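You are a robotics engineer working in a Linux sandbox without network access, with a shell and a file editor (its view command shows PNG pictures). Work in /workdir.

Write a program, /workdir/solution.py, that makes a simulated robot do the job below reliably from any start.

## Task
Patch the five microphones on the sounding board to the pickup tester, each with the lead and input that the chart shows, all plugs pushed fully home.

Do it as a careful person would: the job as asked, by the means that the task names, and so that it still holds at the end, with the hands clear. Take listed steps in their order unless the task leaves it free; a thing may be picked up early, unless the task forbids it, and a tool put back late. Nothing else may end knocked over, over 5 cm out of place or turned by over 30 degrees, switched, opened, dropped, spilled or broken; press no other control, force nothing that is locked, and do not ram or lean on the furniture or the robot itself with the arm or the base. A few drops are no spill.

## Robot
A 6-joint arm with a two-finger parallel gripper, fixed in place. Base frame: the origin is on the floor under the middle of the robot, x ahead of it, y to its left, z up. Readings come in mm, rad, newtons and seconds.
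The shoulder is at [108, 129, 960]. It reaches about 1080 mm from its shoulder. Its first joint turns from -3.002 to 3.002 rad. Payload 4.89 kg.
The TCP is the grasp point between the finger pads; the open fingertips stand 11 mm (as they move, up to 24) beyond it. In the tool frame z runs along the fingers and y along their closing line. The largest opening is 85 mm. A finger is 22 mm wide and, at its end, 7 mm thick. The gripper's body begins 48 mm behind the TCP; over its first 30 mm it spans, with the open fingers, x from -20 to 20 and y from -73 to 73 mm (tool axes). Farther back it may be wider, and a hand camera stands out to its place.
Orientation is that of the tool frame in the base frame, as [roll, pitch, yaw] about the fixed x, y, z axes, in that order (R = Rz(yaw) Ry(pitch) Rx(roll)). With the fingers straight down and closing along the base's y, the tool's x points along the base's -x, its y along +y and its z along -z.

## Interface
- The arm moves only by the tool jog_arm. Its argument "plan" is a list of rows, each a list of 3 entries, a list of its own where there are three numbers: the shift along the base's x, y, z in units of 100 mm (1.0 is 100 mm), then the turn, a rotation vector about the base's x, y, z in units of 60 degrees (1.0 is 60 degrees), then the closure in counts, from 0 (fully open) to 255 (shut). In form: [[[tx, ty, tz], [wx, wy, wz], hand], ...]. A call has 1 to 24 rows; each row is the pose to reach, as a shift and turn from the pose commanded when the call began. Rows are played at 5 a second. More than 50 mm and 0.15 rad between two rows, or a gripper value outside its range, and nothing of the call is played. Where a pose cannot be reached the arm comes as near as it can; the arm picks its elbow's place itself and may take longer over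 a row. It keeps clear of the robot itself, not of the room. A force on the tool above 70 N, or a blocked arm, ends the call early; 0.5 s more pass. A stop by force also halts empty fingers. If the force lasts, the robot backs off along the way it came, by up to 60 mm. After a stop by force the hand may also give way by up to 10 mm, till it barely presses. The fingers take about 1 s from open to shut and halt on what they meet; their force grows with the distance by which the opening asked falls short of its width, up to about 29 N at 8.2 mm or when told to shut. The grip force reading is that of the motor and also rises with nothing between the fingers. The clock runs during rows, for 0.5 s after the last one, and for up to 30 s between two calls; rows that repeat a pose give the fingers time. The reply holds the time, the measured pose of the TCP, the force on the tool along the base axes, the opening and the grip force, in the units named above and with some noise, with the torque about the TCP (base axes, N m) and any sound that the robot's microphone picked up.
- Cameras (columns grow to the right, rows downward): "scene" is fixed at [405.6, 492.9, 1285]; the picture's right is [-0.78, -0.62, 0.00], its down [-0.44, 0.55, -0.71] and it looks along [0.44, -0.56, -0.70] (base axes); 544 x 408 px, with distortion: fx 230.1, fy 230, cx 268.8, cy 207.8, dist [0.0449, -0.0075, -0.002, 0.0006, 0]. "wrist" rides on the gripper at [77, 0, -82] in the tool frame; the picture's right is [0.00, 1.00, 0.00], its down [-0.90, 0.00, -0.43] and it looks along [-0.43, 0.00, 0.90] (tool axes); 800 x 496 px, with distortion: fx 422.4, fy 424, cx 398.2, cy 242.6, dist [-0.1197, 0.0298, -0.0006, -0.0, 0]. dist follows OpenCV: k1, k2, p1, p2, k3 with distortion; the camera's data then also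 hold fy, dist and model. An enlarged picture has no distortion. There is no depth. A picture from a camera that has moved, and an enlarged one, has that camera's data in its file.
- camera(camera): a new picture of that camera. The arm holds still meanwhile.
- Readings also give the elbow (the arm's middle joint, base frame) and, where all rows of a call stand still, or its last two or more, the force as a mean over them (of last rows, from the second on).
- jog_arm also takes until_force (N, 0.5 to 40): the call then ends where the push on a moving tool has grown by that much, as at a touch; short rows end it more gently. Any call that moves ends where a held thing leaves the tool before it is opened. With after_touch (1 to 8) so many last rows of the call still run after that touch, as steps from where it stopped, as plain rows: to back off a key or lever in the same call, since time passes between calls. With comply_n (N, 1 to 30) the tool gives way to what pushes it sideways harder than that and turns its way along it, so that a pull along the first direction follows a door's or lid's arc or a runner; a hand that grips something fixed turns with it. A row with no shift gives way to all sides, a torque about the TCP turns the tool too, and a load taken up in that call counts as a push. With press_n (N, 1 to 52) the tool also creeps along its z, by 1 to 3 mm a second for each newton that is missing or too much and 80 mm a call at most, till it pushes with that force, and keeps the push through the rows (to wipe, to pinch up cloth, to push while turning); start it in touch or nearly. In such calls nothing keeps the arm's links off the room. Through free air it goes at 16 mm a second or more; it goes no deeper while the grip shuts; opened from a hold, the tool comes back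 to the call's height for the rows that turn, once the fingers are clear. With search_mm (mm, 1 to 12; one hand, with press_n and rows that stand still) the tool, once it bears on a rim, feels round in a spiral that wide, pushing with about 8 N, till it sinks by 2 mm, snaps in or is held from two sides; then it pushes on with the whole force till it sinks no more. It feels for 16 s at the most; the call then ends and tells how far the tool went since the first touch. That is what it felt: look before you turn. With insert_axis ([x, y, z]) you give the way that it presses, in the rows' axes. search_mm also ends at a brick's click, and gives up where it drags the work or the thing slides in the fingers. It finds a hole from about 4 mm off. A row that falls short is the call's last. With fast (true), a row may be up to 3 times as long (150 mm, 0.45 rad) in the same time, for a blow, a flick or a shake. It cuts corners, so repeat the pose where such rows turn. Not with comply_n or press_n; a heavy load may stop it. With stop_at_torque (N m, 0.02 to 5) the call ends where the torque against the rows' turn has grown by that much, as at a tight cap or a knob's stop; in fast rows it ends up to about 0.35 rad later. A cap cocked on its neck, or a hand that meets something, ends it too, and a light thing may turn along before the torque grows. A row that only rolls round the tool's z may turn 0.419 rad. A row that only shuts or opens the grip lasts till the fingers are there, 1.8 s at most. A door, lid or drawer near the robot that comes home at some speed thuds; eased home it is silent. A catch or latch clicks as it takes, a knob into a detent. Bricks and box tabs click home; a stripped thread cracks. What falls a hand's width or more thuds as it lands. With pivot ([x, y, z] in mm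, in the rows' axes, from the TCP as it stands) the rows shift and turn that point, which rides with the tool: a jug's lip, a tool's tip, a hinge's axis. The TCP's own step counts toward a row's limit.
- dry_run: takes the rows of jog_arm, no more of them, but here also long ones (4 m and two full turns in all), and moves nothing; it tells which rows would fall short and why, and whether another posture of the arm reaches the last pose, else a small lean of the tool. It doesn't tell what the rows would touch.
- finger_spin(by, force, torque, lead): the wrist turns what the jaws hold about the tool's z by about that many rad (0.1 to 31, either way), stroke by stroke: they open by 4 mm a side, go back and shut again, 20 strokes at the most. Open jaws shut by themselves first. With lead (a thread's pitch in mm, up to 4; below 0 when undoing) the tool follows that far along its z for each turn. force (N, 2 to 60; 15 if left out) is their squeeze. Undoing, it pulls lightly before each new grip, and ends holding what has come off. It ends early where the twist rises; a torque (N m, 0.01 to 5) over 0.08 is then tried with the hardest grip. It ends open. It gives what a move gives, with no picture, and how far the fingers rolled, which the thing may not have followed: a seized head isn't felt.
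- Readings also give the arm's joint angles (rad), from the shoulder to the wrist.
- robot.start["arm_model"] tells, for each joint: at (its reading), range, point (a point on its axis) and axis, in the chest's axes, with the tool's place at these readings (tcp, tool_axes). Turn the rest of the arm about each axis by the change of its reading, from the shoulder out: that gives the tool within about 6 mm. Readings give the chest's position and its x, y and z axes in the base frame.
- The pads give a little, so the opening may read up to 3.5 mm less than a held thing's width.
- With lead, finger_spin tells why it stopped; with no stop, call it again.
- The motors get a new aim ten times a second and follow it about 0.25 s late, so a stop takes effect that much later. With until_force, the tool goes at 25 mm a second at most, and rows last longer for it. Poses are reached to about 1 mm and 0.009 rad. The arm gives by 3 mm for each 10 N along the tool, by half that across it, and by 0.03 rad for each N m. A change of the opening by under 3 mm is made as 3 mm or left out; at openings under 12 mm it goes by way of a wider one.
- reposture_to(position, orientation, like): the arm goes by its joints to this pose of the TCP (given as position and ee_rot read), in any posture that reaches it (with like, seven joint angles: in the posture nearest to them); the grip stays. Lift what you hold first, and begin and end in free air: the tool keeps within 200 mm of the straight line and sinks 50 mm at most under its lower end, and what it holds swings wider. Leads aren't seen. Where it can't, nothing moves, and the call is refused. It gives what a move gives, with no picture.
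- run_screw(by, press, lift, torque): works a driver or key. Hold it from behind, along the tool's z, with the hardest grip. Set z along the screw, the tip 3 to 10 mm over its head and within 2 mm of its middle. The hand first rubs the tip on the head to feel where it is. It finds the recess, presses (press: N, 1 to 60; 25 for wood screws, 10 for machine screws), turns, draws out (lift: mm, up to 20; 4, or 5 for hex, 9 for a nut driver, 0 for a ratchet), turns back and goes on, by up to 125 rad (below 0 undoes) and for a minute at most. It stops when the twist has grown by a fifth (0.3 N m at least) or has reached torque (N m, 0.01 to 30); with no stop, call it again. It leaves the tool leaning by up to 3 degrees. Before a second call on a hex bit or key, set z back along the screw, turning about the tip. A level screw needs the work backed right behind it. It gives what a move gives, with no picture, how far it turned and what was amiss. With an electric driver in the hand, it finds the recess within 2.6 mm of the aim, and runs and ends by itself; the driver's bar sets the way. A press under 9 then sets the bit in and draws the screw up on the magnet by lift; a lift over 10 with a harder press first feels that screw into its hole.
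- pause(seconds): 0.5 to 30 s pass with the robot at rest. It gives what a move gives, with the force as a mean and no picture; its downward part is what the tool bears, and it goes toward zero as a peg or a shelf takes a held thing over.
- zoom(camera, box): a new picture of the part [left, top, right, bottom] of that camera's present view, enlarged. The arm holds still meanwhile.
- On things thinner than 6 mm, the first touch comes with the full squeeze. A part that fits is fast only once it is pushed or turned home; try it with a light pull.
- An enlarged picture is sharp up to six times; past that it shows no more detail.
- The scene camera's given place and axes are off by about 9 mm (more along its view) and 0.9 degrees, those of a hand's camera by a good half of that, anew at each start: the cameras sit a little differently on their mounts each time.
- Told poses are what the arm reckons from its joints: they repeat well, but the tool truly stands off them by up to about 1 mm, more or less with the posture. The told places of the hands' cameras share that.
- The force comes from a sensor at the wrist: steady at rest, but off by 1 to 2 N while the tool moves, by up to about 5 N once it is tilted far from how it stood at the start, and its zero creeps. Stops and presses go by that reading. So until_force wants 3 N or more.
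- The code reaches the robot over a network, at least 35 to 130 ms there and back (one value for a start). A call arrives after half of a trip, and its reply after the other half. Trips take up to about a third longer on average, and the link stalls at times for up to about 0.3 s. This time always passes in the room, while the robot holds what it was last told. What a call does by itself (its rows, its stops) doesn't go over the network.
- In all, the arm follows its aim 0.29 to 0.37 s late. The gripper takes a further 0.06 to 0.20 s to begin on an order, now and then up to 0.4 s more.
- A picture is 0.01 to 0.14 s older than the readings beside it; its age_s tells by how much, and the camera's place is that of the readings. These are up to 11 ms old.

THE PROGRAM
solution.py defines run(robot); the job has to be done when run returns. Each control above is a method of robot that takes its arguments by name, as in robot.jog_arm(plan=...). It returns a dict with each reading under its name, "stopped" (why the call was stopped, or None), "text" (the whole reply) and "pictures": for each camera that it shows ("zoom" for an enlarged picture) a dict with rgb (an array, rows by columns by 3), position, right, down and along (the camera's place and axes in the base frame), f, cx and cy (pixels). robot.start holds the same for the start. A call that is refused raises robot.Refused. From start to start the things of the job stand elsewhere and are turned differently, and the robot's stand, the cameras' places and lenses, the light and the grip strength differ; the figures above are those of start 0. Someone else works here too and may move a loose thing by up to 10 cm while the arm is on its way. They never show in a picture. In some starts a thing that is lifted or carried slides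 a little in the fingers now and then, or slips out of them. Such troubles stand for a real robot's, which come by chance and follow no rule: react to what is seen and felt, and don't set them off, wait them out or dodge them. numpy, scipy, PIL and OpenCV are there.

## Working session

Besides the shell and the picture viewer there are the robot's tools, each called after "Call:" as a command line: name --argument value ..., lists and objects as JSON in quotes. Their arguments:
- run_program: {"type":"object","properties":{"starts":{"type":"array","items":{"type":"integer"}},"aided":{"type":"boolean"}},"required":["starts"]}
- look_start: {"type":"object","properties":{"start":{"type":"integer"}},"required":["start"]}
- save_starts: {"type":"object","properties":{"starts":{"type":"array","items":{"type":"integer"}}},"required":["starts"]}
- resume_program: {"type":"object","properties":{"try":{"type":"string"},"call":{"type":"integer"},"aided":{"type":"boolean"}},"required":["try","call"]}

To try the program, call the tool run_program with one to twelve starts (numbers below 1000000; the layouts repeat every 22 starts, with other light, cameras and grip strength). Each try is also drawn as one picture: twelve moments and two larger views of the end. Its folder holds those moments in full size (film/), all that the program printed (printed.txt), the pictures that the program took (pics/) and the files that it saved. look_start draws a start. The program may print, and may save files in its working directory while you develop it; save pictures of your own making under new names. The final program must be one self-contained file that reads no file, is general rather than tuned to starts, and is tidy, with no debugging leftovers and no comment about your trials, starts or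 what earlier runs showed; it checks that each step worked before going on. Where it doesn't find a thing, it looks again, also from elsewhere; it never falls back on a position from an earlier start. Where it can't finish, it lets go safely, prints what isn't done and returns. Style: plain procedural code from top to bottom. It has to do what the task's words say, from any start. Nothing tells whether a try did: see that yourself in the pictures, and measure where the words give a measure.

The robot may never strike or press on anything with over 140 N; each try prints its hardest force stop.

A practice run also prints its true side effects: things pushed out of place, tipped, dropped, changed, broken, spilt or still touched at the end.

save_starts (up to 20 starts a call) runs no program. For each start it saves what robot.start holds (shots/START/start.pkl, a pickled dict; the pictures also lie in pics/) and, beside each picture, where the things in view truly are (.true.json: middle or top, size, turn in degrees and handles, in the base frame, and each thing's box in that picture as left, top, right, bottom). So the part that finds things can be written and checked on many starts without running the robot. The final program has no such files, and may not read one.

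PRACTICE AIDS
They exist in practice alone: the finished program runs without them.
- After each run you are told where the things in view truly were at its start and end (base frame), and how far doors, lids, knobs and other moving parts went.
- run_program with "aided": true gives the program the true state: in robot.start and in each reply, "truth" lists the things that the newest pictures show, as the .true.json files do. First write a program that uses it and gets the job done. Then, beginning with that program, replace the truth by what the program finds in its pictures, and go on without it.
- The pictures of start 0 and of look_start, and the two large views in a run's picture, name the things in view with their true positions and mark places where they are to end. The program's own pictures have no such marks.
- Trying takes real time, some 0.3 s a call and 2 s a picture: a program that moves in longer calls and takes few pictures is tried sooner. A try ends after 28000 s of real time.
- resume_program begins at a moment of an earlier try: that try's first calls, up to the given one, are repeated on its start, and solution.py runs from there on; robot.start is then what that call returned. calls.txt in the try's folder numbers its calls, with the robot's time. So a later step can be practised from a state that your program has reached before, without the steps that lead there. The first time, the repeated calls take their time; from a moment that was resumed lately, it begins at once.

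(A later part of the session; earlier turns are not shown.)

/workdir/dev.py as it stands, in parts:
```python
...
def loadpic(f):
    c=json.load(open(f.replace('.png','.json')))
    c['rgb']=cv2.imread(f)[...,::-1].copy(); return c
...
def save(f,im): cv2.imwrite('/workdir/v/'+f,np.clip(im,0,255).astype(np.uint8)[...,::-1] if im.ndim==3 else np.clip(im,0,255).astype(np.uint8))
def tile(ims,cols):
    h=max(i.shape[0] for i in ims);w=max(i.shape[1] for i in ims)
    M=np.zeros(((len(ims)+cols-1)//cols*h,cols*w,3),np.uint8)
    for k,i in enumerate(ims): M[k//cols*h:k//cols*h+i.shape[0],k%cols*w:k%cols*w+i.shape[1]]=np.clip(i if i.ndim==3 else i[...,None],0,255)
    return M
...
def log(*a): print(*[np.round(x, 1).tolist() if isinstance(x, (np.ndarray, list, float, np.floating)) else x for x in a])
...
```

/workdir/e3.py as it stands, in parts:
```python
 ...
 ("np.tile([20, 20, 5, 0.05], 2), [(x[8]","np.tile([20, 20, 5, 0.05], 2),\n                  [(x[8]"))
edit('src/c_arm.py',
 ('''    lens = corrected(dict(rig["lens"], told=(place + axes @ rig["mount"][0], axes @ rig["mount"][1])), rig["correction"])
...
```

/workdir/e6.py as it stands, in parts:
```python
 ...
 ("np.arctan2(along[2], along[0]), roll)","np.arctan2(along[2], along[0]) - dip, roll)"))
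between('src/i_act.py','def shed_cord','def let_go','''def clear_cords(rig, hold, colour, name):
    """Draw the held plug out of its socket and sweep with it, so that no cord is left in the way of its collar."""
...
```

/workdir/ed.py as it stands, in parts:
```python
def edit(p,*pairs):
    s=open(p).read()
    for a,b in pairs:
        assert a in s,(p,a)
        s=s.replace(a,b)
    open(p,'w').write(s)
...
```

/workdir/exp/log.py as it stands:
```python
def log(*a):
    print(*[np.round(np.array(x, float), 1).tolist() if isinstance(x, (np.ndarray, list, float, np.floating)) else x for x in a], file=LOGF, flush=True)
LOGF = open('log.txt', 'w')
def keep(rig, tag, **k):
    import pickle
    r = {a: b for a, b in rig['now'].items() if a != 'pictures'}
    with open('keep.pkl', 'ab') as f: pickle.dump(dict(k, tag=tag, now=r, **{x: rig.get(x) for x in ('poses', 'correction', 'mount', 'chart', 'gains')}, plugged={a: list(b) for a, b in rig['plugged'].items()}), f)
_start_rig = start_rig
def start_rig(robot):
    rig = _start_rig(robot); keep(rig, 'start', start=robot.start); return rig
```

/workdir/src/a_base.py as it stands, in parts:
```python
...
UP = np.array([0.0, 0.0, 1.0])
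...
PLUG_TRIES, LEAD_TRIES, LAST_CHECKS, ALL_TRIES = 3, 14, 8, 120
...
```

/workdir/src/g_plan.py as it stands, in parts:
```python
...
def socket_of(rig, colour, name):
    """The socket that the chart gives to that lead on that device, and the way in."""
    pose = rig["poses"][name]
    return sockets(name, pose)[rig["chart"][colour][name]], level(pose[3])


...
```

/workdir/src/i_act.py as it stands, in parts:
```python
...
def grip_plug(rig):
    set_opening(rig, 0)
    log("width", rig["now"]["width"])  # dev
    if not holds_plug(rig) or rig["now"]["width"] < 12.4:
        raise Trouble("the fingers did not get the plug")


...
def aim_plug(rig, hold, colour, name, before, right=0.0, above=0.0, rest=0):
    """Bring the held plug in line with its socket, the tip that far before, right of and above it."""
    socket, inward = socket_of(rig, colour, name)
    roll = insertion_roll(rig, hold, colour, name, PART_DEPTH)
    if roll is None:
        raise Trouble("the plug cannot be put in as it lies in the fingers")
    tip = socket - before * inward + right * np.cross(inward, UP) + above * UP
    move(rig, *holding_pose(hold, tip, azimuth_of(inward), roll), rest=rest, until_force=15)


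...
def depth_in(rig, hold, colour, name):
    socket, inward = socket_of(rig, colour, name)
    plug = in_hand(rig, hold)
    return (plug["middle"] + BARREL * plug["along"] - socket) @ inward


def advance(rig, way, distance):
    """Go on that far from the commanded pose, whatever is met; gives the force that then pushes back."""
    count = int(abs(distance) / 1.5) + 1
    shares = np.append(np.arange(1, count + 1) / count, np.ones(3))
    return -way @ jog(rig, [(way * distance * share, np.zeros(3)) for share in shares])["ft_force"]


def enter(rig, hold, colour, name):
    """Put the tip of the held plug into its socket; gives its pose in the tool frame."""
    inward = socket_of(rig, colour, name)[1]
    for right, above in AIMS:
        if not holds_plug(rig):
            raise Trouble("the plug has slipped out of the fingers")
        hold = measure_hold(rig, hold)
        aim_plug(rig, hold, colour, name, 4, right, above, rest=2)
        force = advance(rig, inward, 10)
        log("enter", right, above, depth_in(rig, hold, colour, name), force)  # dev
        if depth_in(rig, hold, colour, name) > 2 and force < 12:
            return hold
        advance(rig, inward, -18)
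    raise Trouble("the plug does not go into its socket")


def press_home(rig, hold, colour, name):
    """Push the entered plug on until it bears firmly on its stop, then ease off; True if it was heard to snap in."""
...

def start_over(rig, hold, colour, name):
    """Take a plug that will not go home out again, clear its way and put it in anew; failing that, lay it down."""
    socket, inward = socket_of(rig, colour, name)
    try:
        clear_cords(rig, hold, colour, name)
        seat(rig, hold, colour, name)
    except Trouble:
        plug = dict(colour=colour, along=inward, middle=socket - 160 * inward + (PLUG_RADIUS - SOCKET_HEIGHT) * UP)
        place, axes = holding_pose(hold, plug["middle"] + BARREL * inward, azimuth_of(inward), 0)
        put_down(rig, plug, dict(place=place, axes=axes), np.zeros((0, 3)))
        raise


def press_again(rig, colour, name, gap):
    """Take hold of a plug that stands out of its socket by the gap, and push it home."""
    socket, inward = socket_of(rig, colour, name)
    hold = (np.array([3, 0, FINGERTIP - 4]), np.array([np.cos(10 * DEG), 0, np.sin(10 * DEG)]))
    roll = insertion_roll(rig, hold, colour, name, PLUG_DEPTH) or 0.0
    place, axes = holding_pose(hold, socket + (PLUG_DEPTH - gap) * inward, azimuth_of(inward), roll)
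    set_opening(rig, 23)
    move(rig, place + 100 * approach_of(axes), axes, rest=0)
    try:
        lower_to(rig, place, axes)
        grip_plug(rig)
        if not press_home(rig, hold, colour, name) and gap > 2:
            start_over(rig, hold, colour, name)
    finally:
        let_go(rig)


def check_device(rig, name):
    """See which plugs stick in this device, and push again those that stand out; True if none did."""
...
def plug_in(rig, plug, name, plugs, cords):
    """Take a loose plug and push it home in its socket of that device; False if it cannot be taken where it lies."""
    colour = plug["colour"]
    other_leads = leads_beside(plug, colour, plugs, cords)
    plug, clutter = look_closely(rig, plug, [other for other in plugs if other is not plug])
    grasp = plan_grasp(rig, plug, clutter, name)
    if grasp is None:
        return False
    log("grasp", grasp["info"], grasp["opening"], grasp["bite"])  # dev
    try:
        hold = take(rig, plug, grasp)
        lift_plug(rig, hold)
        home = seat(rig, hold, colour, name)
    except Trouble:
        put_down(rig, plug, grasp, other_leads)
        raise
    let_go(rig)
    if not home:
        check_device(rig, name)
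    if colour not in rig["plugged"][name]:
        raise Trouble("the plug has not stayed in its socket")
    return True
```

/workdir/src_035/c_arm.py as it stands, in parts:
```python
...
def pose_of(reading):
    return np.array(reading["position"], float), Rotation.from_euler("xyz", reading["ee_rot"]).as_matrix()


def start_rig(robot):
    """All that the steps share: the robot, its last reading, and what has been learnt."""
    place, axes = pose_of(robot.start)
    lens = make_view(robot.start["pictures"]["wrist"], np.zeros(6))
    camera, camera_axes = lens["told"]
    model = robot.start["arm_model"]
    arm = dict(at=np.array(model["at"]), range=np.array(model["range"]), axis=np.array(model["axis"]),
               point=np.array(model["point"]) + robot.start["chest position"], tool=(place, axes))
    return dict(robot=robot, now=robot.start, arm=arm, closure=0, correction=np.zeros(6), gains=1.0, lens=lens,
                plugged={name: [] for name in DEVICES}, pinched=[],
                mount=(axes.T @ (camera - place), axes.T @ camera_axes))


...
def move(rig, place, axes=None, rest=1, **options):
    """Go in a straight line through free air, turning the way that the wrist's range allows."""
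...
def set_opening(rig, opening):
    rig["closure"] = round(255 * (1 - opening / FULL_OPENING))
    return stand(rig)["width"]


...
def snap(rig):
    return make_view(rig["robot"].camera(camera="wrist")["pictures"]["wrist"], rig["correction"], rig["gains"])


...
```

```bash
cd /workdir && grep -v "^hides\|^socket [ygb]" runs/036_start309/log.txt | cut -c1-140 | head -60; cat > t46.py <<'EOF'
from dev import *
import sys
fs=sorted(glob.glob('runs/%s/pics/*wrist.png'%sys.argv[1]))[int(sys.argv[2]):]
ims=[cv2.resize(loadpic(f)['rgb'][60:,150:650],None,fx=0.7,fy=0.7,interpolation=cv2.INTER_AREA) for f in fs]
save('a.png',tile(ims,4)); print([f[-13:] for f in fs])
EOF
python3 t46.py 036_start309 0
```

```text
seen w(161,-263)
== white tester 0 682.8
grasp (0, 10, 0, 49) 50.0 3.7
down 0.3 [0.8, 0.3, -0.4]
width 13.9
held [1.2, 1.2, 1.0, 1.0] [4.7, 8.9, 12.7, 13.7] tip [-1.3, -0.0, 0.2] misfit 0.4
enter 0 0 5.9 2.6
  push 17.0 5.9 
  push 25.9 11.2 
  push 26.4 19.1 
  push 26.4 26.3 
  push 27.7 33.6 
  push 29.9 36.3 
socket red tester -0.0 [-8.1, -10.0, -10.0, -10.0] [0.4, 11.6, 10.8, 7.8] 1.0
socket white tester 3.6 [-6.3, -6.5, -6.4, -6.3] [0.0, 6.2, 14.5, 12.9] 1.0
down 0.1 [0.9, -0.4, 0.3]
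width 13.9
  push 26.1 11.0 
  push 26.2 19.3 
  push 26.4 27.5 
  push 28.4 32.0 
  push 30.8 33.1 
sweep 55 55 0 [0.4, -0.4, -1.4]
sweep 75 25 55 [-0.1, 0.5, -2.0]
sweep 55 45 20 [0.4, 0.5, -1.0]
sweep 9 15 20 [0.2, -0.2, -1.5]
sweep 9 -28 20 [0.3, 0.2, -0.8]
sweep 70 -28 20 [-4.2, 5.0, -0.5]
rest [54.9, -166.5]
down 3.0 [1.0, -0.3, 0.7]
down 2.6 [2.0, 1.9, 5.5]
TROUBLE the arm was stopped: stopped in row 3: the force on the tool changed by as much as was asked; the commanded pose now lies on the row
seen w(60,-158) r(115,-61)
== white tester 1 819.1
grasp (0, 0, 10, 49) 20.0 3.2
down -0.5 [1.2, 0.3, -0.8]
width 13.9
held [-1.1, -1.2, -1.2, -0.9] [4.2, 14.0, 14.9, 13.4] tip [0.8, -0.0, 1.1] misfit 0.4
enter 0 0 5.0 2.0
  push 16.6 4.0 
  push 25.9 10.0 
  push 29.6 11.9 snap
  push 29.6 17.0 
socket red board 0.2 [-10.6, -9.9, -9.8, -9.8] [-0.0, 12.0, 10.2, 8.2] 1.0
socket white board 0.0 [-7.6, -10.0, -10.0, -10.0] [3.0, 4.9, 14.9, 13.3] 1.0
socket red tester 11.5 [3.8, 3.0, 0.3, 1.5] [2.2, 0.2, 5.7, 0.3] 0.0
socket white tester -0.2 [-11.7, -10.3, -10.2, -10.1] [0.0, 6.2, 14.9, 12.3] 1.0
['408_wrist.png', '410_wrist.png', '412_wrist.png', '414_wrist.png', '416_wrist.png', '418_wrist.png']
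```

View /workdir/v/a.png

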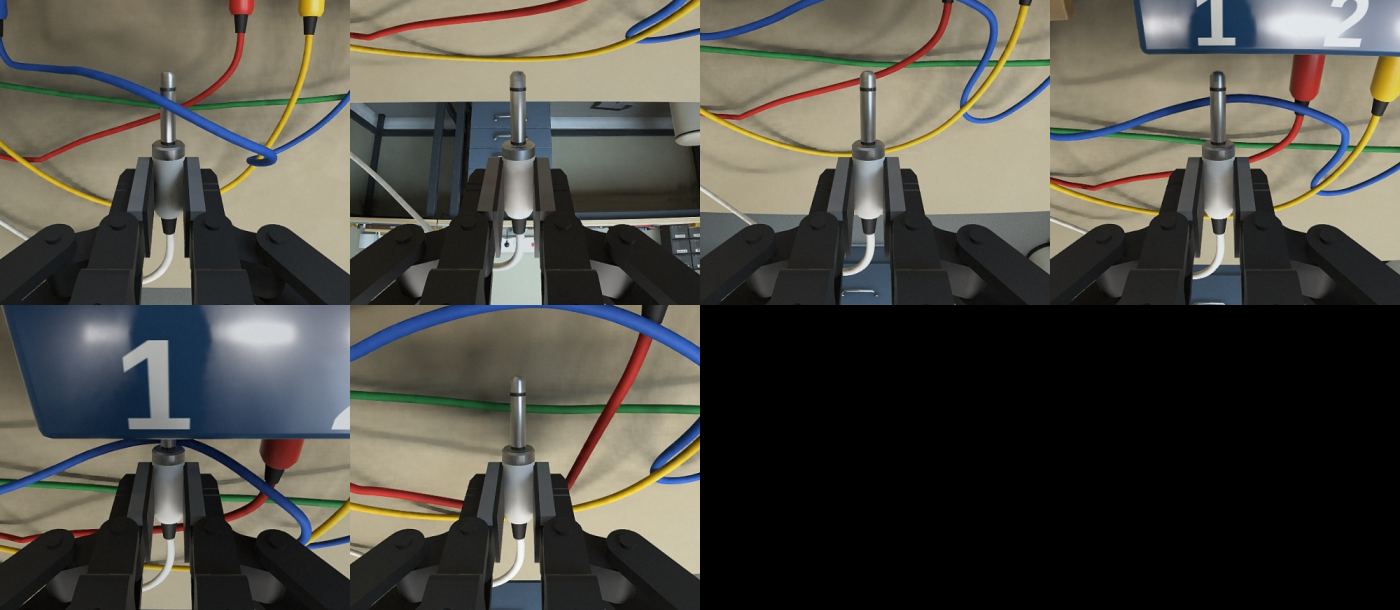

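```bash
cd /workdir && cp src_035/*.py src/ && cat > e7.py <<'EOF'
from ed import *
edit('src/c_arm.py',("pinched=[],","pinched=[], jams=0,"))
edit('src/i_act.py',
 ('''def press_again(''','''def hold_cord_down(rig, hold, colour, name):
    """Draw a jammed plug half out and push it home anew, with the fingertips low enough to keep a cord under it."""
    socket, inward = socket_of(rig, colour, name)
    advance(rig, inward, 15 - depth_in(rig, hold, colour, name))
    set_opening(rig, 23)
    place, _ = pose_of(rig["now"])
    for ahead, above in ((0, 20), (16, 20), (16, -12), (-3, -12)):
        move(rig, place + ahead * inward + above * UP, until_force=8)
        log("tuck", ahead, above, rig["now"]["ft_force"]); snap(rig)  # dev
    grip_plug(rig)
    press_home(rig, hold, colour, name)


def press_again('''),
 ('''    """Take hold of a plug that stands out of its socket by the gap, and push it home."""
''','''    """Take hold of a plug that stands out of its socket by the gap, and push it home.

    If it jams, a cord is caught before its collar: the cures for one under and one over the shaft take turns.
    """
'''),
 ('''            start_over(rig, hold, colour, name)
''','''            rig["jams"] += 1
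            cure = hold_cord_down if rig["jams"] % 2 else start_over
            cure(rig, hold, colour, name)
'''),
 ('''    if not home:
        check_device(rig, name)
''','''    for _ in range(PLUG_TRIES):
        home = home or check_device(rig, name)
'''),
 ('''    socket, inward = socket_of(rig, colour, name)
    advance(rig, inward, 15''','''    inward = socket_of(rig, colour, name)[1]
    advance(rig, inward, 15'''))
EOF
python3 e7.py; python3 res.py 035_start309 681 3
```

```text
['311', '681.2', 's', 'jog_arm']
```

Call:
resume_program --try "035_start309" --call 311

```text
start 309: the program ran to its end; ended at 804 s after 67 calls; force stops 0; side effects: none; picture: runs/037_start309/film.png
truly, at the start (base frame, mm): red patch lead middle [699.0, 366.0, 743.0]; red jack plug middle [532.0, 199.0, 747.0], turned -49.0 degrees; red jack plug middle [867.0, 533.0, 747.0], turned -49.0 degrees; white patch lead middle [736.0, 277.0, 743.0]; white jack plug middle [571.0, 107.0, 747.0], turned -49.0 degrees; white jack plug middle [902.0, 445.0, 747.0], turned -48.0 degrees; green patch lead middle [597.0, 412.0, 743.0]; green jack plug middle [428.0, 247.0, 747.0], turned -50.0 degrees; green jack plug middle [767.0, 576.0, 747.0], turned -50.0 degrees; yellow patch lead middle [704.0, 315.0, 743.0]; yellow jack plug middle [531.0, 154.0, 747.0], turned -51.0 degrees; yellow jack plug middle [878.0, 475.0, 747.0], turned -51.0 degrees; blue patch lead middle [667.0, 398.0, 743.0]; blue jack plug middle [504.0, 226.0, 747.0], turned -48.0 degrees; blue jack plug middle [831.0, 568.0, 747.0], turned -48.0 degrees; patch chart middle [372.0, 630.0, 873.0], turned 51.0 degrees
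truly, at the end (base frame, mm): red patch lead middle [612.0, 349.0, 764.0]; red jack plug middle [435.0, 304.0, 786.0], turned -145.0 degrees; red jack plug middle [659.0, 529.0, 786.0], turned 44.0 degrees; white patch lead middle [631.0, 335.0, 763.0]; white jack plug middle [466.0, 335.0, 786.0], turned 54.0 degrees; white jack plug middle [631.0, 500.0, 786.0], turned 41.0 degrees; green patch lead middle [672.0, 440.0, 761.0]; green jack plug middle [497.0, 366.0, 786.0], turned 73.0 degrees; green jack plug middle [744.0, 613.0, 786.0], turned -134.0 degrees; yellow patch lead middle [692.0, 394.0, 763.0]; yellow jack plug middle [528.0, 397.0, 786.0], turned 46.0 degrees; yellow jack plug middle [688.0, 557.0, 786.0], turned 44.0 degrees; blue patch lead middle [687.0, 483.0, 781.0]; blue jack plug middle [559.0, 428.0, 786.0], turned 46.0 degrees; blue jack plug middle [716.0, 585.0, 786.0], turned 36.0 degrees; piezo ring middle [890.0, 715.0, 747.0], turned 45.0 degrees
the white plug stands 3.3 mm out of the tester
white lead is in the tester
True []
```

```bash
cd /workdir && ls && cat mk.sh && wc -l src/*.py && cat res.py
```

```text
__pycache__
dev.py
e1.py
e2.py
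e3.py
e4.py
e5.py
e6.py
e7.py
ed.py
exp
geo.py
hv.py
m1.png
marks.pkl
mk.sh
mos.py
ov.py
ov2.py
pics
res.py
runs
shots
sm.py
solution.py
src
src_027
src_035
start0
t1.py
t10.py
t11.py
t12.py
t13.py
t14.py
t15.py
t16.py
t17.py
t18.py
t19.py
t2.py
t20.py
t21.py
t22.py
t23.py
t24.py
t25.py
t26.py
t27.py
t28.py
t29.py
t3.py
t30.py
t31.py
t32.py
t4.py
t40.py
t41.py
t42.py
t43.py
t44.py
t45.py
t46.py
t5.py
t6.py
t7.py
t8.py
t9.py
v
#!/bin/bash
# mk.sh            development build;  mk.sh final   build without the development lines;  mk.sh files...  experiment
cd /workdir
if [ "$1" = final ]; then cat src/[a-z]_*.py | grep -v '# dev$' > solution.py
else cat src/[a-y]_*.py exp/log.py ${@:-src/z_run.py} > solution.py; fi
python3 -m py_compile solution.py
  226 src/a_base.py
  103 src/b_dev.py
  134 src/c_arm.py
   70 src/d_survey.py
   67 src/e_chart.py
  170 src/f_plugs.py
  108 src/g_plan.py
  111 src/h_look.py
  281 src/i_act.py
  151 src/j_tug.py
  122 src/z_run.py
 1543 total
# res.py run time [rounds]: build a solution that resumes from the call before the overview nearest to that time
from dev import *
import sys,subprocess
run,t=sys.argv[1],float(sys.argv[2]); rounds=int(sys.argv[3]) if len(sys.argv)>3 else 60
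K=keeps('runs/'+run,lambda k:k['tag']=='patch' and k['patch'][2]==230,False)[::2]; k=min(K,key=lambda k:abs(k['now']['time']-t))
first=keeps('runs/'+run,lambda k:k['tag']=='start')
st=first[0]['start'] if first else pickle.load(open('shots/%s/start.pkl'%run.split('start')[1],'rb'))
rb=type('R',(),{})(); rb.start=st; rig=start_rig(rb); rig.pop('robot'); rig.pop('now'); rig['lens']['rgb']=np.zeros((496,800,3),np.uint8)[:, :, :0]
rig.update({x:k[x] for x in ('poses','correction','mount','chart','plugged')}); rig['closure']=186; rig['gains']=1.0 if k.get('gains') is None else k['gains']
import base64,zlib
open('exp/resume.py','w').write(open('src/z_run.py').read()+'''
def run(robot):
    import pickle,base64,zlib
    global ALL_TRIES
    ALL_TRIES=%d
    rig=pickle.loads(zlib.decompress(base64.b64decode(%r))); rig.update(robot=robot,now=robot.start)
    print(patch_all(rig),open_ends(rig))
'''%(rounds,base64.b64encode(zlib.compress(pickle.dumps(rig)))))
subprocess.run(['./mk.sh','exp/resume.py']+sys.argv[4:])
calls=[l.split() for l in open('runs/%s/calls.txt'%run)]
print([c for c in calls if c[0].isdigit() and c[3]=='jog_arm' and float(c[1])<=k['now']['time']+0.06][-1])
```

```bash
cd /workdir && ./mk.sh final && wc solution.py && sed -n 1,420p solution.py
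```

```text
 1521  9756 75185 solution.py
"""Patch the five microphones to the pickup tester as the chart shows.

The hand camera finds the sounding board and the tester and is calibrated on
their sockets; then the chart is read, and the plugs are picked up and pushed
home one by one. Lengths are in mm and angles in rad, in the base frame.
"""
import collections
import itertools

import cv2
import numpy as np
from scipy import ndimage
from scipy.optimize import least_squares, linear_sum_assignment
from scipy.sparse.csgraph import dijkstra
from scipy.spatial.distance import cdist
from scipy.spatial.transform import Rotation

UP = np.array([0.0, 0.0, 1.0])
DEG = np.pi / 180

# Socket spacing; where each label lies, above and behind its socket, and whether it is dark or bright;
# and the blocks that make up the device: half length, front, and top above the sockets.
DEVICES = {
    "board": dict(labels="ABCDE", pitch=44.0, top=17.0, back=15.5, ink=-1,
                  blocks=[(116, -5, -12), (105, 0, 18), (116, 25, 30)]),
    "tester": dict(labels="12345", pitch=40.0, top=34.0, back=11.0, ink=1, blocks=[(103, 0, 34)]),
}
SOCKET_HEIGHT = 46.0
LABEL_HEIGHT = 17.0

# The search for the devices: bearing and distance of the spot looked at, and the way of looking (degrees).
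BENCH_HEIGHT = 740.0
LOOKOUTS = [(38, 740, 135), (45, 800, 165), (30, 650, 120), (48, 740, 145), (32, 820, 105), (40, 700, 180),
            (15, 700, 100), (60, 650, 160), (-10, 650, 80)]
# The views of the sockets: device, and the hand's azimuth from the way in, lean and roll (degrees).
SURVEY = [("tester", -30, 60, 0), ("board", 0, 65, 0), ("board", 180, -45, 0), ("board", 180, -20, -30),
          ("board", 180, 0, 0), ("tester", 180, 0, -15), ("tester", 150, -25, 0)]
# Where the chart is looked for (right of and behind the devices' middle), and how it leans and may be turned.
CHART_SPOTS = [(30, 230), (-90, 230), (150, 230), (30, 300), (30, 150)]
CHART_LEAN = 20 * DEG
CHART_TURNS = np.array([0, 12, -12, 24, -24]) * DEG
# Turns of the hand (degrees) for further looks over the bench.
SWINGS = [-20, 15]
# The part of the bench in which cords are taken and laid down: half its width, and its depth before the devices.
WORK_WIDTH, WORK_DEPTH = 295.0, 255.0
# Plugs nearer to the devices than the first come under the plugged leads; those beyond the second may roll off.
SHADOW, BRINK = 125.0, 243.0
# The hand camera sees past the fingers above this row of its picture.
FINGER_ROW = 290

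# Hue, its spread and the least saturation of the coloured leads.
HUES = dict(red=(0, 20, 0.35), yellow=(50, 16, 0.38), green=(132, 35, 0.28), blue=(220, 20, 0.40))
COLOURS = [*HUES, "white"]

# A plug's radius along its length from the tip; where its barrel has its middle, and how deep it goes in.
PLUG_SHAPE = np.array([(0, 1.5), (3, 3.175), (29.9, 3.175), (30, 7), (61, 7), (63, 4), (73, 2.9), (73.1, 2.2)])
BARREL = 47.0
# The marks along a plug: black ring, front and rear of the barrel, end of the sleeve.
# Each has its distance from the tip, its radius, its kind and how far it can be trusted.
PLUG_MARKS = [(7.0, 3.175, "line", 1.5), (35.0, 7.0, "step", 0.3),
              (63.0, 5.8, "darker", 1.0), (72.85, 2.95, "brighter", 1.0)]
PLUG_LENGTH = 73.0
CORD_RADIUS = 2.2
CORD_LENGTH = 400.0
PLUG_DEPTH = 30.0
PART_DEPTH = 21.0
PLUG_RADIUS = 7.0

# The gripper by height above its fingertips: half width when shut, share of the opening, half depth.
GRIPPER = np.array([(0, 7, 1, 11), (10, 7, 1, 11), (20, 13, 1, 11), (34, 17, 1, 12), (38, 18, 1, 20), (46, 30, 1, 20),
                    (51, 32, 1, 20), (80, 51, 0.7, 20), (92, 60, 0.5, 20), (110, 60, 0.5, 38)])
FINGERTIP = 23.8
FULL_OPENING = 85.0
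# The fingertips stay that far above what lies under them, and reach at least that far below a plug's axis.
SOLE_GAP = 0.6
LEAST_BITE = 0.4
# The opening for taking a cord, and the wider ones for a plug that lies free and may be rolling.
CORD_OPENING = 16.0
WIDE_OPENINGS = [50.0, 40.0, 30.0]
# Where to aim a plug, to the right of and above its socket, until it goes in.
AIMS = [(0, 0), (0, -3.5), (0, 3.5), (3, 0), (-3, 0)]
# Tries with a plug before it is drawn elsewhere, with a lead before it waits its turn, at the last check, and in all.
PLUG_TRIES, LEAD_TRIES, LAST_CHECKS, ALL_TRIES = 3, 14, 8, 120

# Centre lines of the printed characters, in hundredths of their height.
STROKES = {
    "A": [[-40, 46, 0, -44, 40, 46], [-24, 17, 24, 17]],
    "B": [[-33, -42, -33, 42, 12, 42, 30, 35, 36, 20, 29, 5, 10, -2, -33, -2],
          [-33, -42, 12, -42, 27, -35, 31, -22, 25, -8, 10, -2]],
    "C": [[35, -24, 22, -38, 2, -43, -22, -36, -35, -16, -37, 0, -35, 16, -22, 36, 2, 43, 22, 38, 37, 22]],
    "D": [[-33, -42, -33, 42, 2, 42, 24, 34, 35, 16, 37, 0, 35, -16, 24, -34, 2, -42, -33, -42]],
    "E": [[33, -42, -29, -42, -29, 42, 35, 42], [-29, -1, 29, -1]],
    "1": [[-24, -27, 4, -43, 4, 42], [-25, 42, 28, 42]],
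    "2": [[-24, -25, -16, -39, 0, -43, 17, -38, 24, -24, 17, -8, -14, 18, -26, 42, 27, 42]],
    "3": [[-24, -27, -15, -39, 0, -43, 16, -39, 23, -25, 16, -8, -5, -2],
          [-5, -2, 18, 4, 26, 21, 18, 38, 0, 43, -17, 39, -26, 26]],
    "4": [[15, 44, 15, -43, -32, 22, 33, 22]],
    "5": [[24, -42, -19, -42, -23, -1, -8, -9, 6, -10, 21, -2, 27, 16, 19, 37, 0, 43, -16, 39, -25, 28]],
}


class Trouble(Exception):
    """A step did not work."""


# -------------------------------------------------------------------- geometry

def unit(v):
    return v / np.linalg.norm(v, axis=-1, keepdims=True)


def level(azimuth):
    return np.array([np.cos(azimuth), np.sin(azimuth), 0.0])


def azimuth_of(v):
    return np.arctan2(v[1], v[0])


def wrap(angle):
    return (angle + np.pi) % (2 * np.pi) - np.pi


def turn(vector):
    return Rotation.from_rotvec(vector).as_matrix()


def tool_axes(azimuth, lean=0.0, roll=0.0):
    """Fingers down, camera towards the azimuth; lean points the fingers that way, roll to its right."""
    x = level(azimuth)
    return turn(-roll * x) @ np.column_stack([x, np.cross(x, UP), -UP]) @ turn([0, lean, 0])


# -------------------------------------------------------------------- pictures

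def make_view(picture, correction, gains=1.0):
    """A hand picture with its camera's pose, corrected for the way it sits on its mount and for its colour cast."""
    axes = Rotation.from_matrix(np.column_stack([picture["right"], picture["down"], picture["along"]])).as_matrix()
    view = dict(rgb=np.float32(picture["rgb"] * gains).clip(0, 280), told=(np.array(picture["position"], float), axes),
                focal=np.array([picture["f"], picture.get("fy", picture["f"])]),
                centre=np.array([picture["cx"], picture["cy"]]),
                dist=np.array(picture.get("dist", np.zeros(5)), float))
    return corrected(view, correction)


def corrected(view, correction):
    place, axes = view["told"]
    return dict(view, place=place + axes @ correction[:3], axes=axes @ turn(correction[3:]))


def project(view, points):
    """Pixels of points; those behind the camera or far beside it land outside the picture."""
    local = (points - view["place"]) @ view["axes"]
    x, y = (np.clip(local[..., i] / np.maximum(local[..., 2], 1e-3), -1.5, 1.5) for i in (0, 1))
    k1, k2, p1, p2, k3 = view["dist"]
    r = x * x + y * y
    radial = 1 + r * (k1 + r * (k2 + r * k3))
    bent = np.stack([x * radial + 2 * p1 * x * y + p2 * (r + 2 * x * x),
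                     y * radial + 2 * p2 * x * y + p1 * (r + 2 * y * y)], -1)
    return bent * view["focal"] + view["centre"]


def rays(view, pixels):
    matrix = np.array([[view["focal"][0], 0, view["centre"][0]], [0, view["focal"][1], view["centre"][1]], [0, 0, 1]])
    flat = cv2.undistortPoints(np.array(pixels, float).reshape(-1, 1, 2), matrix, view["dist"]).reshape(-1, 2)
    return unit(np.column_stack([flat, np.ones(len(flat))]) @ view["axes"].T)


def on_plane(view, pixels, point, normal):
    along = rays(view, pixels)
    return view["place"] + along * (((point - view["place"]) @ normal) / (along @ normal))[:, None]


def in_picture(view, points, margin=0):
    pixels = project(view, points)
    return np.all((pixels >= margin) & (pixels < np.array(view["rgb"].shape[1::-1]) - 1 - margin), axis=-1)


def sample(view, points):
    """The picture's colours at a grid of points."""
    pixels = project(view, points).astype(np.float32)
    return cv2.remap(view["rgb"], pixels[..., 0], pixels[..., 1], cv2.INTER_LINEAR, borderMode=cv2.BORDER_REPLICATE)


def grid(middle, right, down, half_width, half_height, step):
    across, rows = (np.arange(-round(half / step), round(half / step) + 1) * step for half in (half_width, half_height))
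    return middle + across[None, :, None] * right + rows[:, None, None] * down


def glyph(character, height, size):
    """A bright character of that height in pixels, in the middle of a square."""
    canvas = np.zeros((size * 8, size * 8), np.uint8)
    for stroke in STROKES[character]:
        line = np.reshape(stroke, (-1, 2)) * height * 0.08 + size * 4 - 0.5
        cv2.polylines(canvas, [np.round(line).astype(np.int32)], False, 255, max(1, round(height * 1.4)))
    return cv2.resize(canvas, (size, size), interpolation=cv2.INTER_AREA).astype(np.float32)


def match(image, template):
    """Correlation of the template centred on each pixel."""
    score = cv2.matchTemplate(image, template, cv2.TM_CCOEFF_NORMED)
    return np.pad(score, [(n // 2, n // 2) for n in template.shape[:2]])


def peak(score):
    """The best score and its place from the map's middle, to a fraction of a pixel."""
    row, column = np.unravel_index(np.argmax(score[1:-1, 1:-1]), np.subtract(score.shape, 2))
    near = score[row:row + 3, column:column + 3]
    fine = [(line[0] - line[2]) / min(2 * (line[0] - 2 * line[1] + line[2]), -1e-9) for line in (near[1], near[:, 1])]
    return near[1, 1], np.array([column + 1, row + 1]) + np.clip(fine, -1, 1) - (np.array(score.shape[::-1]) - 1) / 2


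def polish(score, start, steps, rounds):
    """Climb from the start on a shrinking lattice; the score takes many candidates at once."""
    lattice = np.array(list(itertools.product((0, -1, 1), repeat=len(start)))) * steps
    for _ in range(4 * rounds):
        values = score(start + lattice)
        best = values.argmax()
        start = start + lattice[best]
        if best == 0:
            lattice, rounds = lattice / 2, rounds - 1
            if rounds == 0:
                break
    return start, values[best]


# ---------------------------------------------------- the board and the tester

def sockets(name, pose):
    """The five sockets of a device whose pose is its middle socket and the way in."""
    return pose[:3] + np.outer(np.arange(-2, 3) * DEVICES[name]["pitch"], np.cross(level(pose[3]), UP))


def label_scores(view, name, middle, azimuth, half, step, slack):
    """How well the device's row of five labels fits around each point of a level grid; each may be off by the slack."""
    device, inward = DEVICES[name], level(azimuth)
    points = grid(middle, np.cross(inward, UP), -inward, half + 2.5 * device["pitch"], half + 15, step)
    image = device["ink"] * sample(view, points).min(axis=2)
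    image += np.indices(image.shape).sum(axis=0) % 2 * 6.0
    seen = in_picture(view, points)
    size = 2 * round(10.5 / step) + 1
    total = 0
    for i, character in enumerate(device["labels"]):
        template = ndimage.gaussian_filter(glyph(character, LABEL_HEIGHT / step, size), 0.8 / step)
        score = ndimage.maximum_filter1d(match(image, template) * seen, 2 * round(slack / step) + 1)
        total = total + np.roll(score, round((2 - i) * device["pitch"] / step), axis=1)
    return total / 5, points


def find_device(view, name, middle):
    """Rough pose of a device from its labels, with the camera correction that fits their spacing; or None.

    The middle is a point on the bench.
    """
    device = DEVICES[name]
    rise = (SOCKET_HEIGHT + device["top"]) * UP

    def best(around, azimuths, offsets, *search):
        found = []
        for azimuth, offset in itertools.product(azimuths, offsets):
            correction = np.array([0, 0, offset, 0, 0, 0], float)
            score, points = label_scores(corrected(view, correction), name, around, azimuth, *search)
            found.append((score.max(), azimuth, points.reshape(-1, 3)[score.argmax()], correction))
        return max(found, key=lambda entry: entry[0])

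    sight = azimuth_of(view["axes"][:, 2])
    _, azimuth, point, _ = best(middle + rise, sight + np.arange(-60, 61, 2) * DEG, [0], 300, 2.0, 4)
    score, azimuth, point, correction = best(point, azimuth + np.arange(-4, 5) * DEG / 2, range(-30, 31, 5), 30, 1.0, 0)
    if score < 0.6:
        return None
    return np.append(point - device["top"] * UP - device["back"] * level(azimuth), azimuth), correction


def socket_template(name, step):
    """A hexagonal nut round a dark hole: dark on a microphone, bright on the tester."""
    x, y, _ = np.moveaxis(grid(np.zeros(3), np.eye(3)[0], np.eye(3)[1], 9.5, 9.5, step), -1, 0)
    radius = np.hypot(x, y)
    across = np.maximum(abs(x), 0.5 * abs(x) + 0.866 * abs(y))
    face, nut, rim, hole = (1.0, 0.2, 0.9, 0.1) if name == "board" else (0.35, 1.0, 1.0, 0.1)
    shade = np.select([radius < 3.8, radius < 4.4, across < 6.6], [hole, rim, nut], face)
    return ndimage.gaussian_filter(shade, 0.4 / step).astype(np.float32)


def spot_sockets(view, name, pose, slack):
    """Pixels of the sockets that show clearly, by their index. The row is found first, then each socket."""
    step, right = 0.25, np.cross(level(pose[3]), UP)
    template = socket_template(name, step)
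    faces = [sample(view, grid(socket, right, -UP, 9.5 + slack, 9.5 + slack, step)) for socket in sockets(name, pose)]
    scores = [match(face[..., :2].mean(axis=2), template) for face in faces]
    row = ndimage.gaussian_filter(sum(ndimage.maximum_filter(score, 40) for score in scores), 6)
    near = ndimage.maximum_filter(row == row.max(), 80)
    found = {}
    for index, socket in enumerate(sockets(name, pose)):
        score, shift = peak(scores[index] * near)
        spot = socket + step * (shift[0] * right - shift[1] * UP)
        if score > 0.7 and in_picture(view, grid(spot, right, UP, 9, 9, 9)).all():
            found[index] = project(view, spot)
    return found


def white_balance(views, pose):
    """Gains for red, green and blue that make the microphones' labels white."""
    device, inward = DEVICES["board"], level(pose[3])
    labels = [grid(socket + device["top"] * UP + device["back"] * inward, np.cross(inward, UP), inward, 10, 10, 1.0)
              for socket in sockets("board", pose)]
    colours = np.vstack([sample(view, label)[in_picture(view, label)] for view in views for label in labels])
    colours = colours[(colours.max(axis=1) > 90) & (colours.max(axis=1) < 240)]
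    white = np.median(colours / colours.max(axis=1, keepdims=True), axis=0) if len(colours) > 100 else np.ones(3)
    return white.max() / white


def calibrate(sightings, poses, correction):
    """Fit the camera's mounting error and both devices' poses to all socket sightings."""
    guess = np.concatenate([correction, poses["board"], poses["tester"]])

    def errors(x):
        result = [x[:3] / [5, 5, 10], x[3:6] / 0.01, (x[6:] - guess[6:]) / np.tile([20, 20, 5, 0.05], 2),
                  [(x[8] - x[12]) / 0.3]]
        for view, name, found in sightings:
            points = sockets(name, x[6:10] if name == "board" else x[10:14])[list(found)]
            view = corrected(view, x[:6])
            scale = np.linalg.norm(points - view["place"], axis=1, keepdims=True) / view["focal"][0]
            result.append(((project(view, points) - np.array(list(found.values()))) * scale / 0.3).ravel())
        return np.concatenate(result)

    fit = least_squares(errors, guess, loss="soft_l1", x_scale="jac")
    return dict(board=fit.x[6:10], tester=fit.x[10:14]), fit.x[:6], 0.3 * np.sqrt(np.mean(fit.fun[15:] ** 2))


# --------------------------------------------------------------------- the arm

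def pose_of(reading):
    return np.array(reading["position"], float), Rotation.from_euler("xyz", reading["ee_rot"]).as_matrix()


def start_rig(robot):
    """All that the steps share: the robot, its last reading, and what has been learnt."""
    place, axes = pose_of(robot.start)
    lens = make_view(robot.start["pictures"]["wrist"], np.zeros(6))
    camera, camera_axes = lens["told"]
    model = robot.start["arm_model"]
    arm = dict(at=np.array(model["at"]), range=np.array(model["range"]), axis=np.array(model["axis"]),
               point=np.array(model["point"]) + robot.start["chest position"], tool=(place, axes))
    return dict(robot=robot, now=robot.start, arm=arm, closure=0, correction=np.zeros(6), gains=1.0, lens=lens,
                plugged={name: [] for name in DEVICES}, pinched=[], jams=0,
                mount=(axes.T @ (camera - place), axes.T @ camera_axes))


def forward(arm, joints):
    """The tool's pose at these joint angles, and how each joint moves it."""
    axes, shift, lines = np.eye(3), np.zeros(3), []
    for axis, point, spin in zip(arm["axis"], arm["point"], turn(arm["axis"] * (joints - arm["at"])[:, None])):
        lines.append((axes @ axis, axes @ point + shift))
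        shift = shift + axes @ (point - spin @ point)
        axes = axes @ spin
    place = axes @ arm["tool"][0] + shift
    directions, points = np.array(lines).transpose(1, 0, 2)
    return place, axes @ arm["tool"][1], np.hstack([np.cross(directions, place - points) / 500, directions]).T


def joints_for(rig, place, axes):
    """Joint angles for a pose, or None unless the elbow stays bent and all joints are off their ends."""
    arm = rig["arm"]
    joints = arm["at"].copy()
    swing = azimuth_of(place) - azimuth_of(arm["tool"][0])
    joints[0] += swing
    joints[6] += wrap(swing - azimuth_of(axes[:, 1]) + azimuth_of(arm["tool"][1][:, 1]))
    for _ in range(25):
        at, at_axes, jacobian = forward(arm, joints)
        error = np.append((place - at) / 500, Rotation.from_matrix(axes @ at_axes.T).as_rotvec())
        if np.linalg.norm(error) < 1e-3:
            joints[6] = wrap(joints[6])
            free = np.minimum(joints - arm["range"][:, 0], arm["range"][:, 1] - joints)
            return joints if np.all(free >= [0.1, 0.1, -1, 0.33, 0.1, 0.1, 0.04]) else None
        step = jacobian.T @ np.linalg.solve(jacobian @ jacobian.T + 1e-3 * np.eye(6), error)
        joints += step * min(1, 0.5 / abs(step).max())
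    return None


def jog(rig, rows, **options):
    """Play rows of (shift, turn) with the present closure."""
    plan = [[(np.asarray(shift) / 100).tolist(), (np.asarray(spin) / (60 * DEG)).tolist(), int(rig["closure"])]
            for shift, spin in rows]
    try:
        rig["now"] = rig["robot"].jog_arm(plan=plan, **options)
    except rig["robot"].Refused as refusal:
        raise Trouble("the move was refused: %s" % refusal) from refusal
    return rig["now"]


def move(rig, place, axes=None, rest=1, **options):
    """Go in a straight line through free air, turning the way that the wrist's range allows."""
    start, start_axes = pose_of(rig["now"])
    axes = start_axes if axes is None else axes
    shift, spin = place - start, Rotation.from_matrix(axes @ start_axes.T).as_rotvec()
    count = int(max(np.linalg.norm(shift) / 45, np.linalg.norm(spin) / (0.07 if options else 0.14))) + 1
    joints, goal = np.array(rig["now"]["joint angles"]), joints_for(rig, place, axes)
    wide = goal is not None and abs(goal[6] - joints[6]) > 2.2
    if wide or count + rest > 24:
        halfway = forward(rig["arm"], (joints + goal) / 2)[1] if wide else turn(spin / 2) @ start_axes
        move(rig, start + shift / 2, halfway, 0, **options)
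        move(rig, place, axes, rest, **options)
        return
    shares = np.append(np.arange(1, count + 1) / count, np.ones(rest))
    reply = jog(rig, [(shift * share, spin * share) for share in shares], **options)
    if reply["stopped"]:
        raise Trouble("the arm was stopped: " + reply["stopped"])


def feel(rig, shift, force, step):
    """Go on in short steps until the tool meets that force; True if it did."""
    count = min(24, int(np.linalg.norm(shift) / step) + 1)
    rows = [(shift * (i + 1) / count, np.zeros(3)) for i in range(count)]
    return jog(rig, rows, until_force=force)["stopped"] is not None


def stand(rig, rows=3):
    return jog(rig, [(np.zeros(3), np.zeros(3))] * rows)
```

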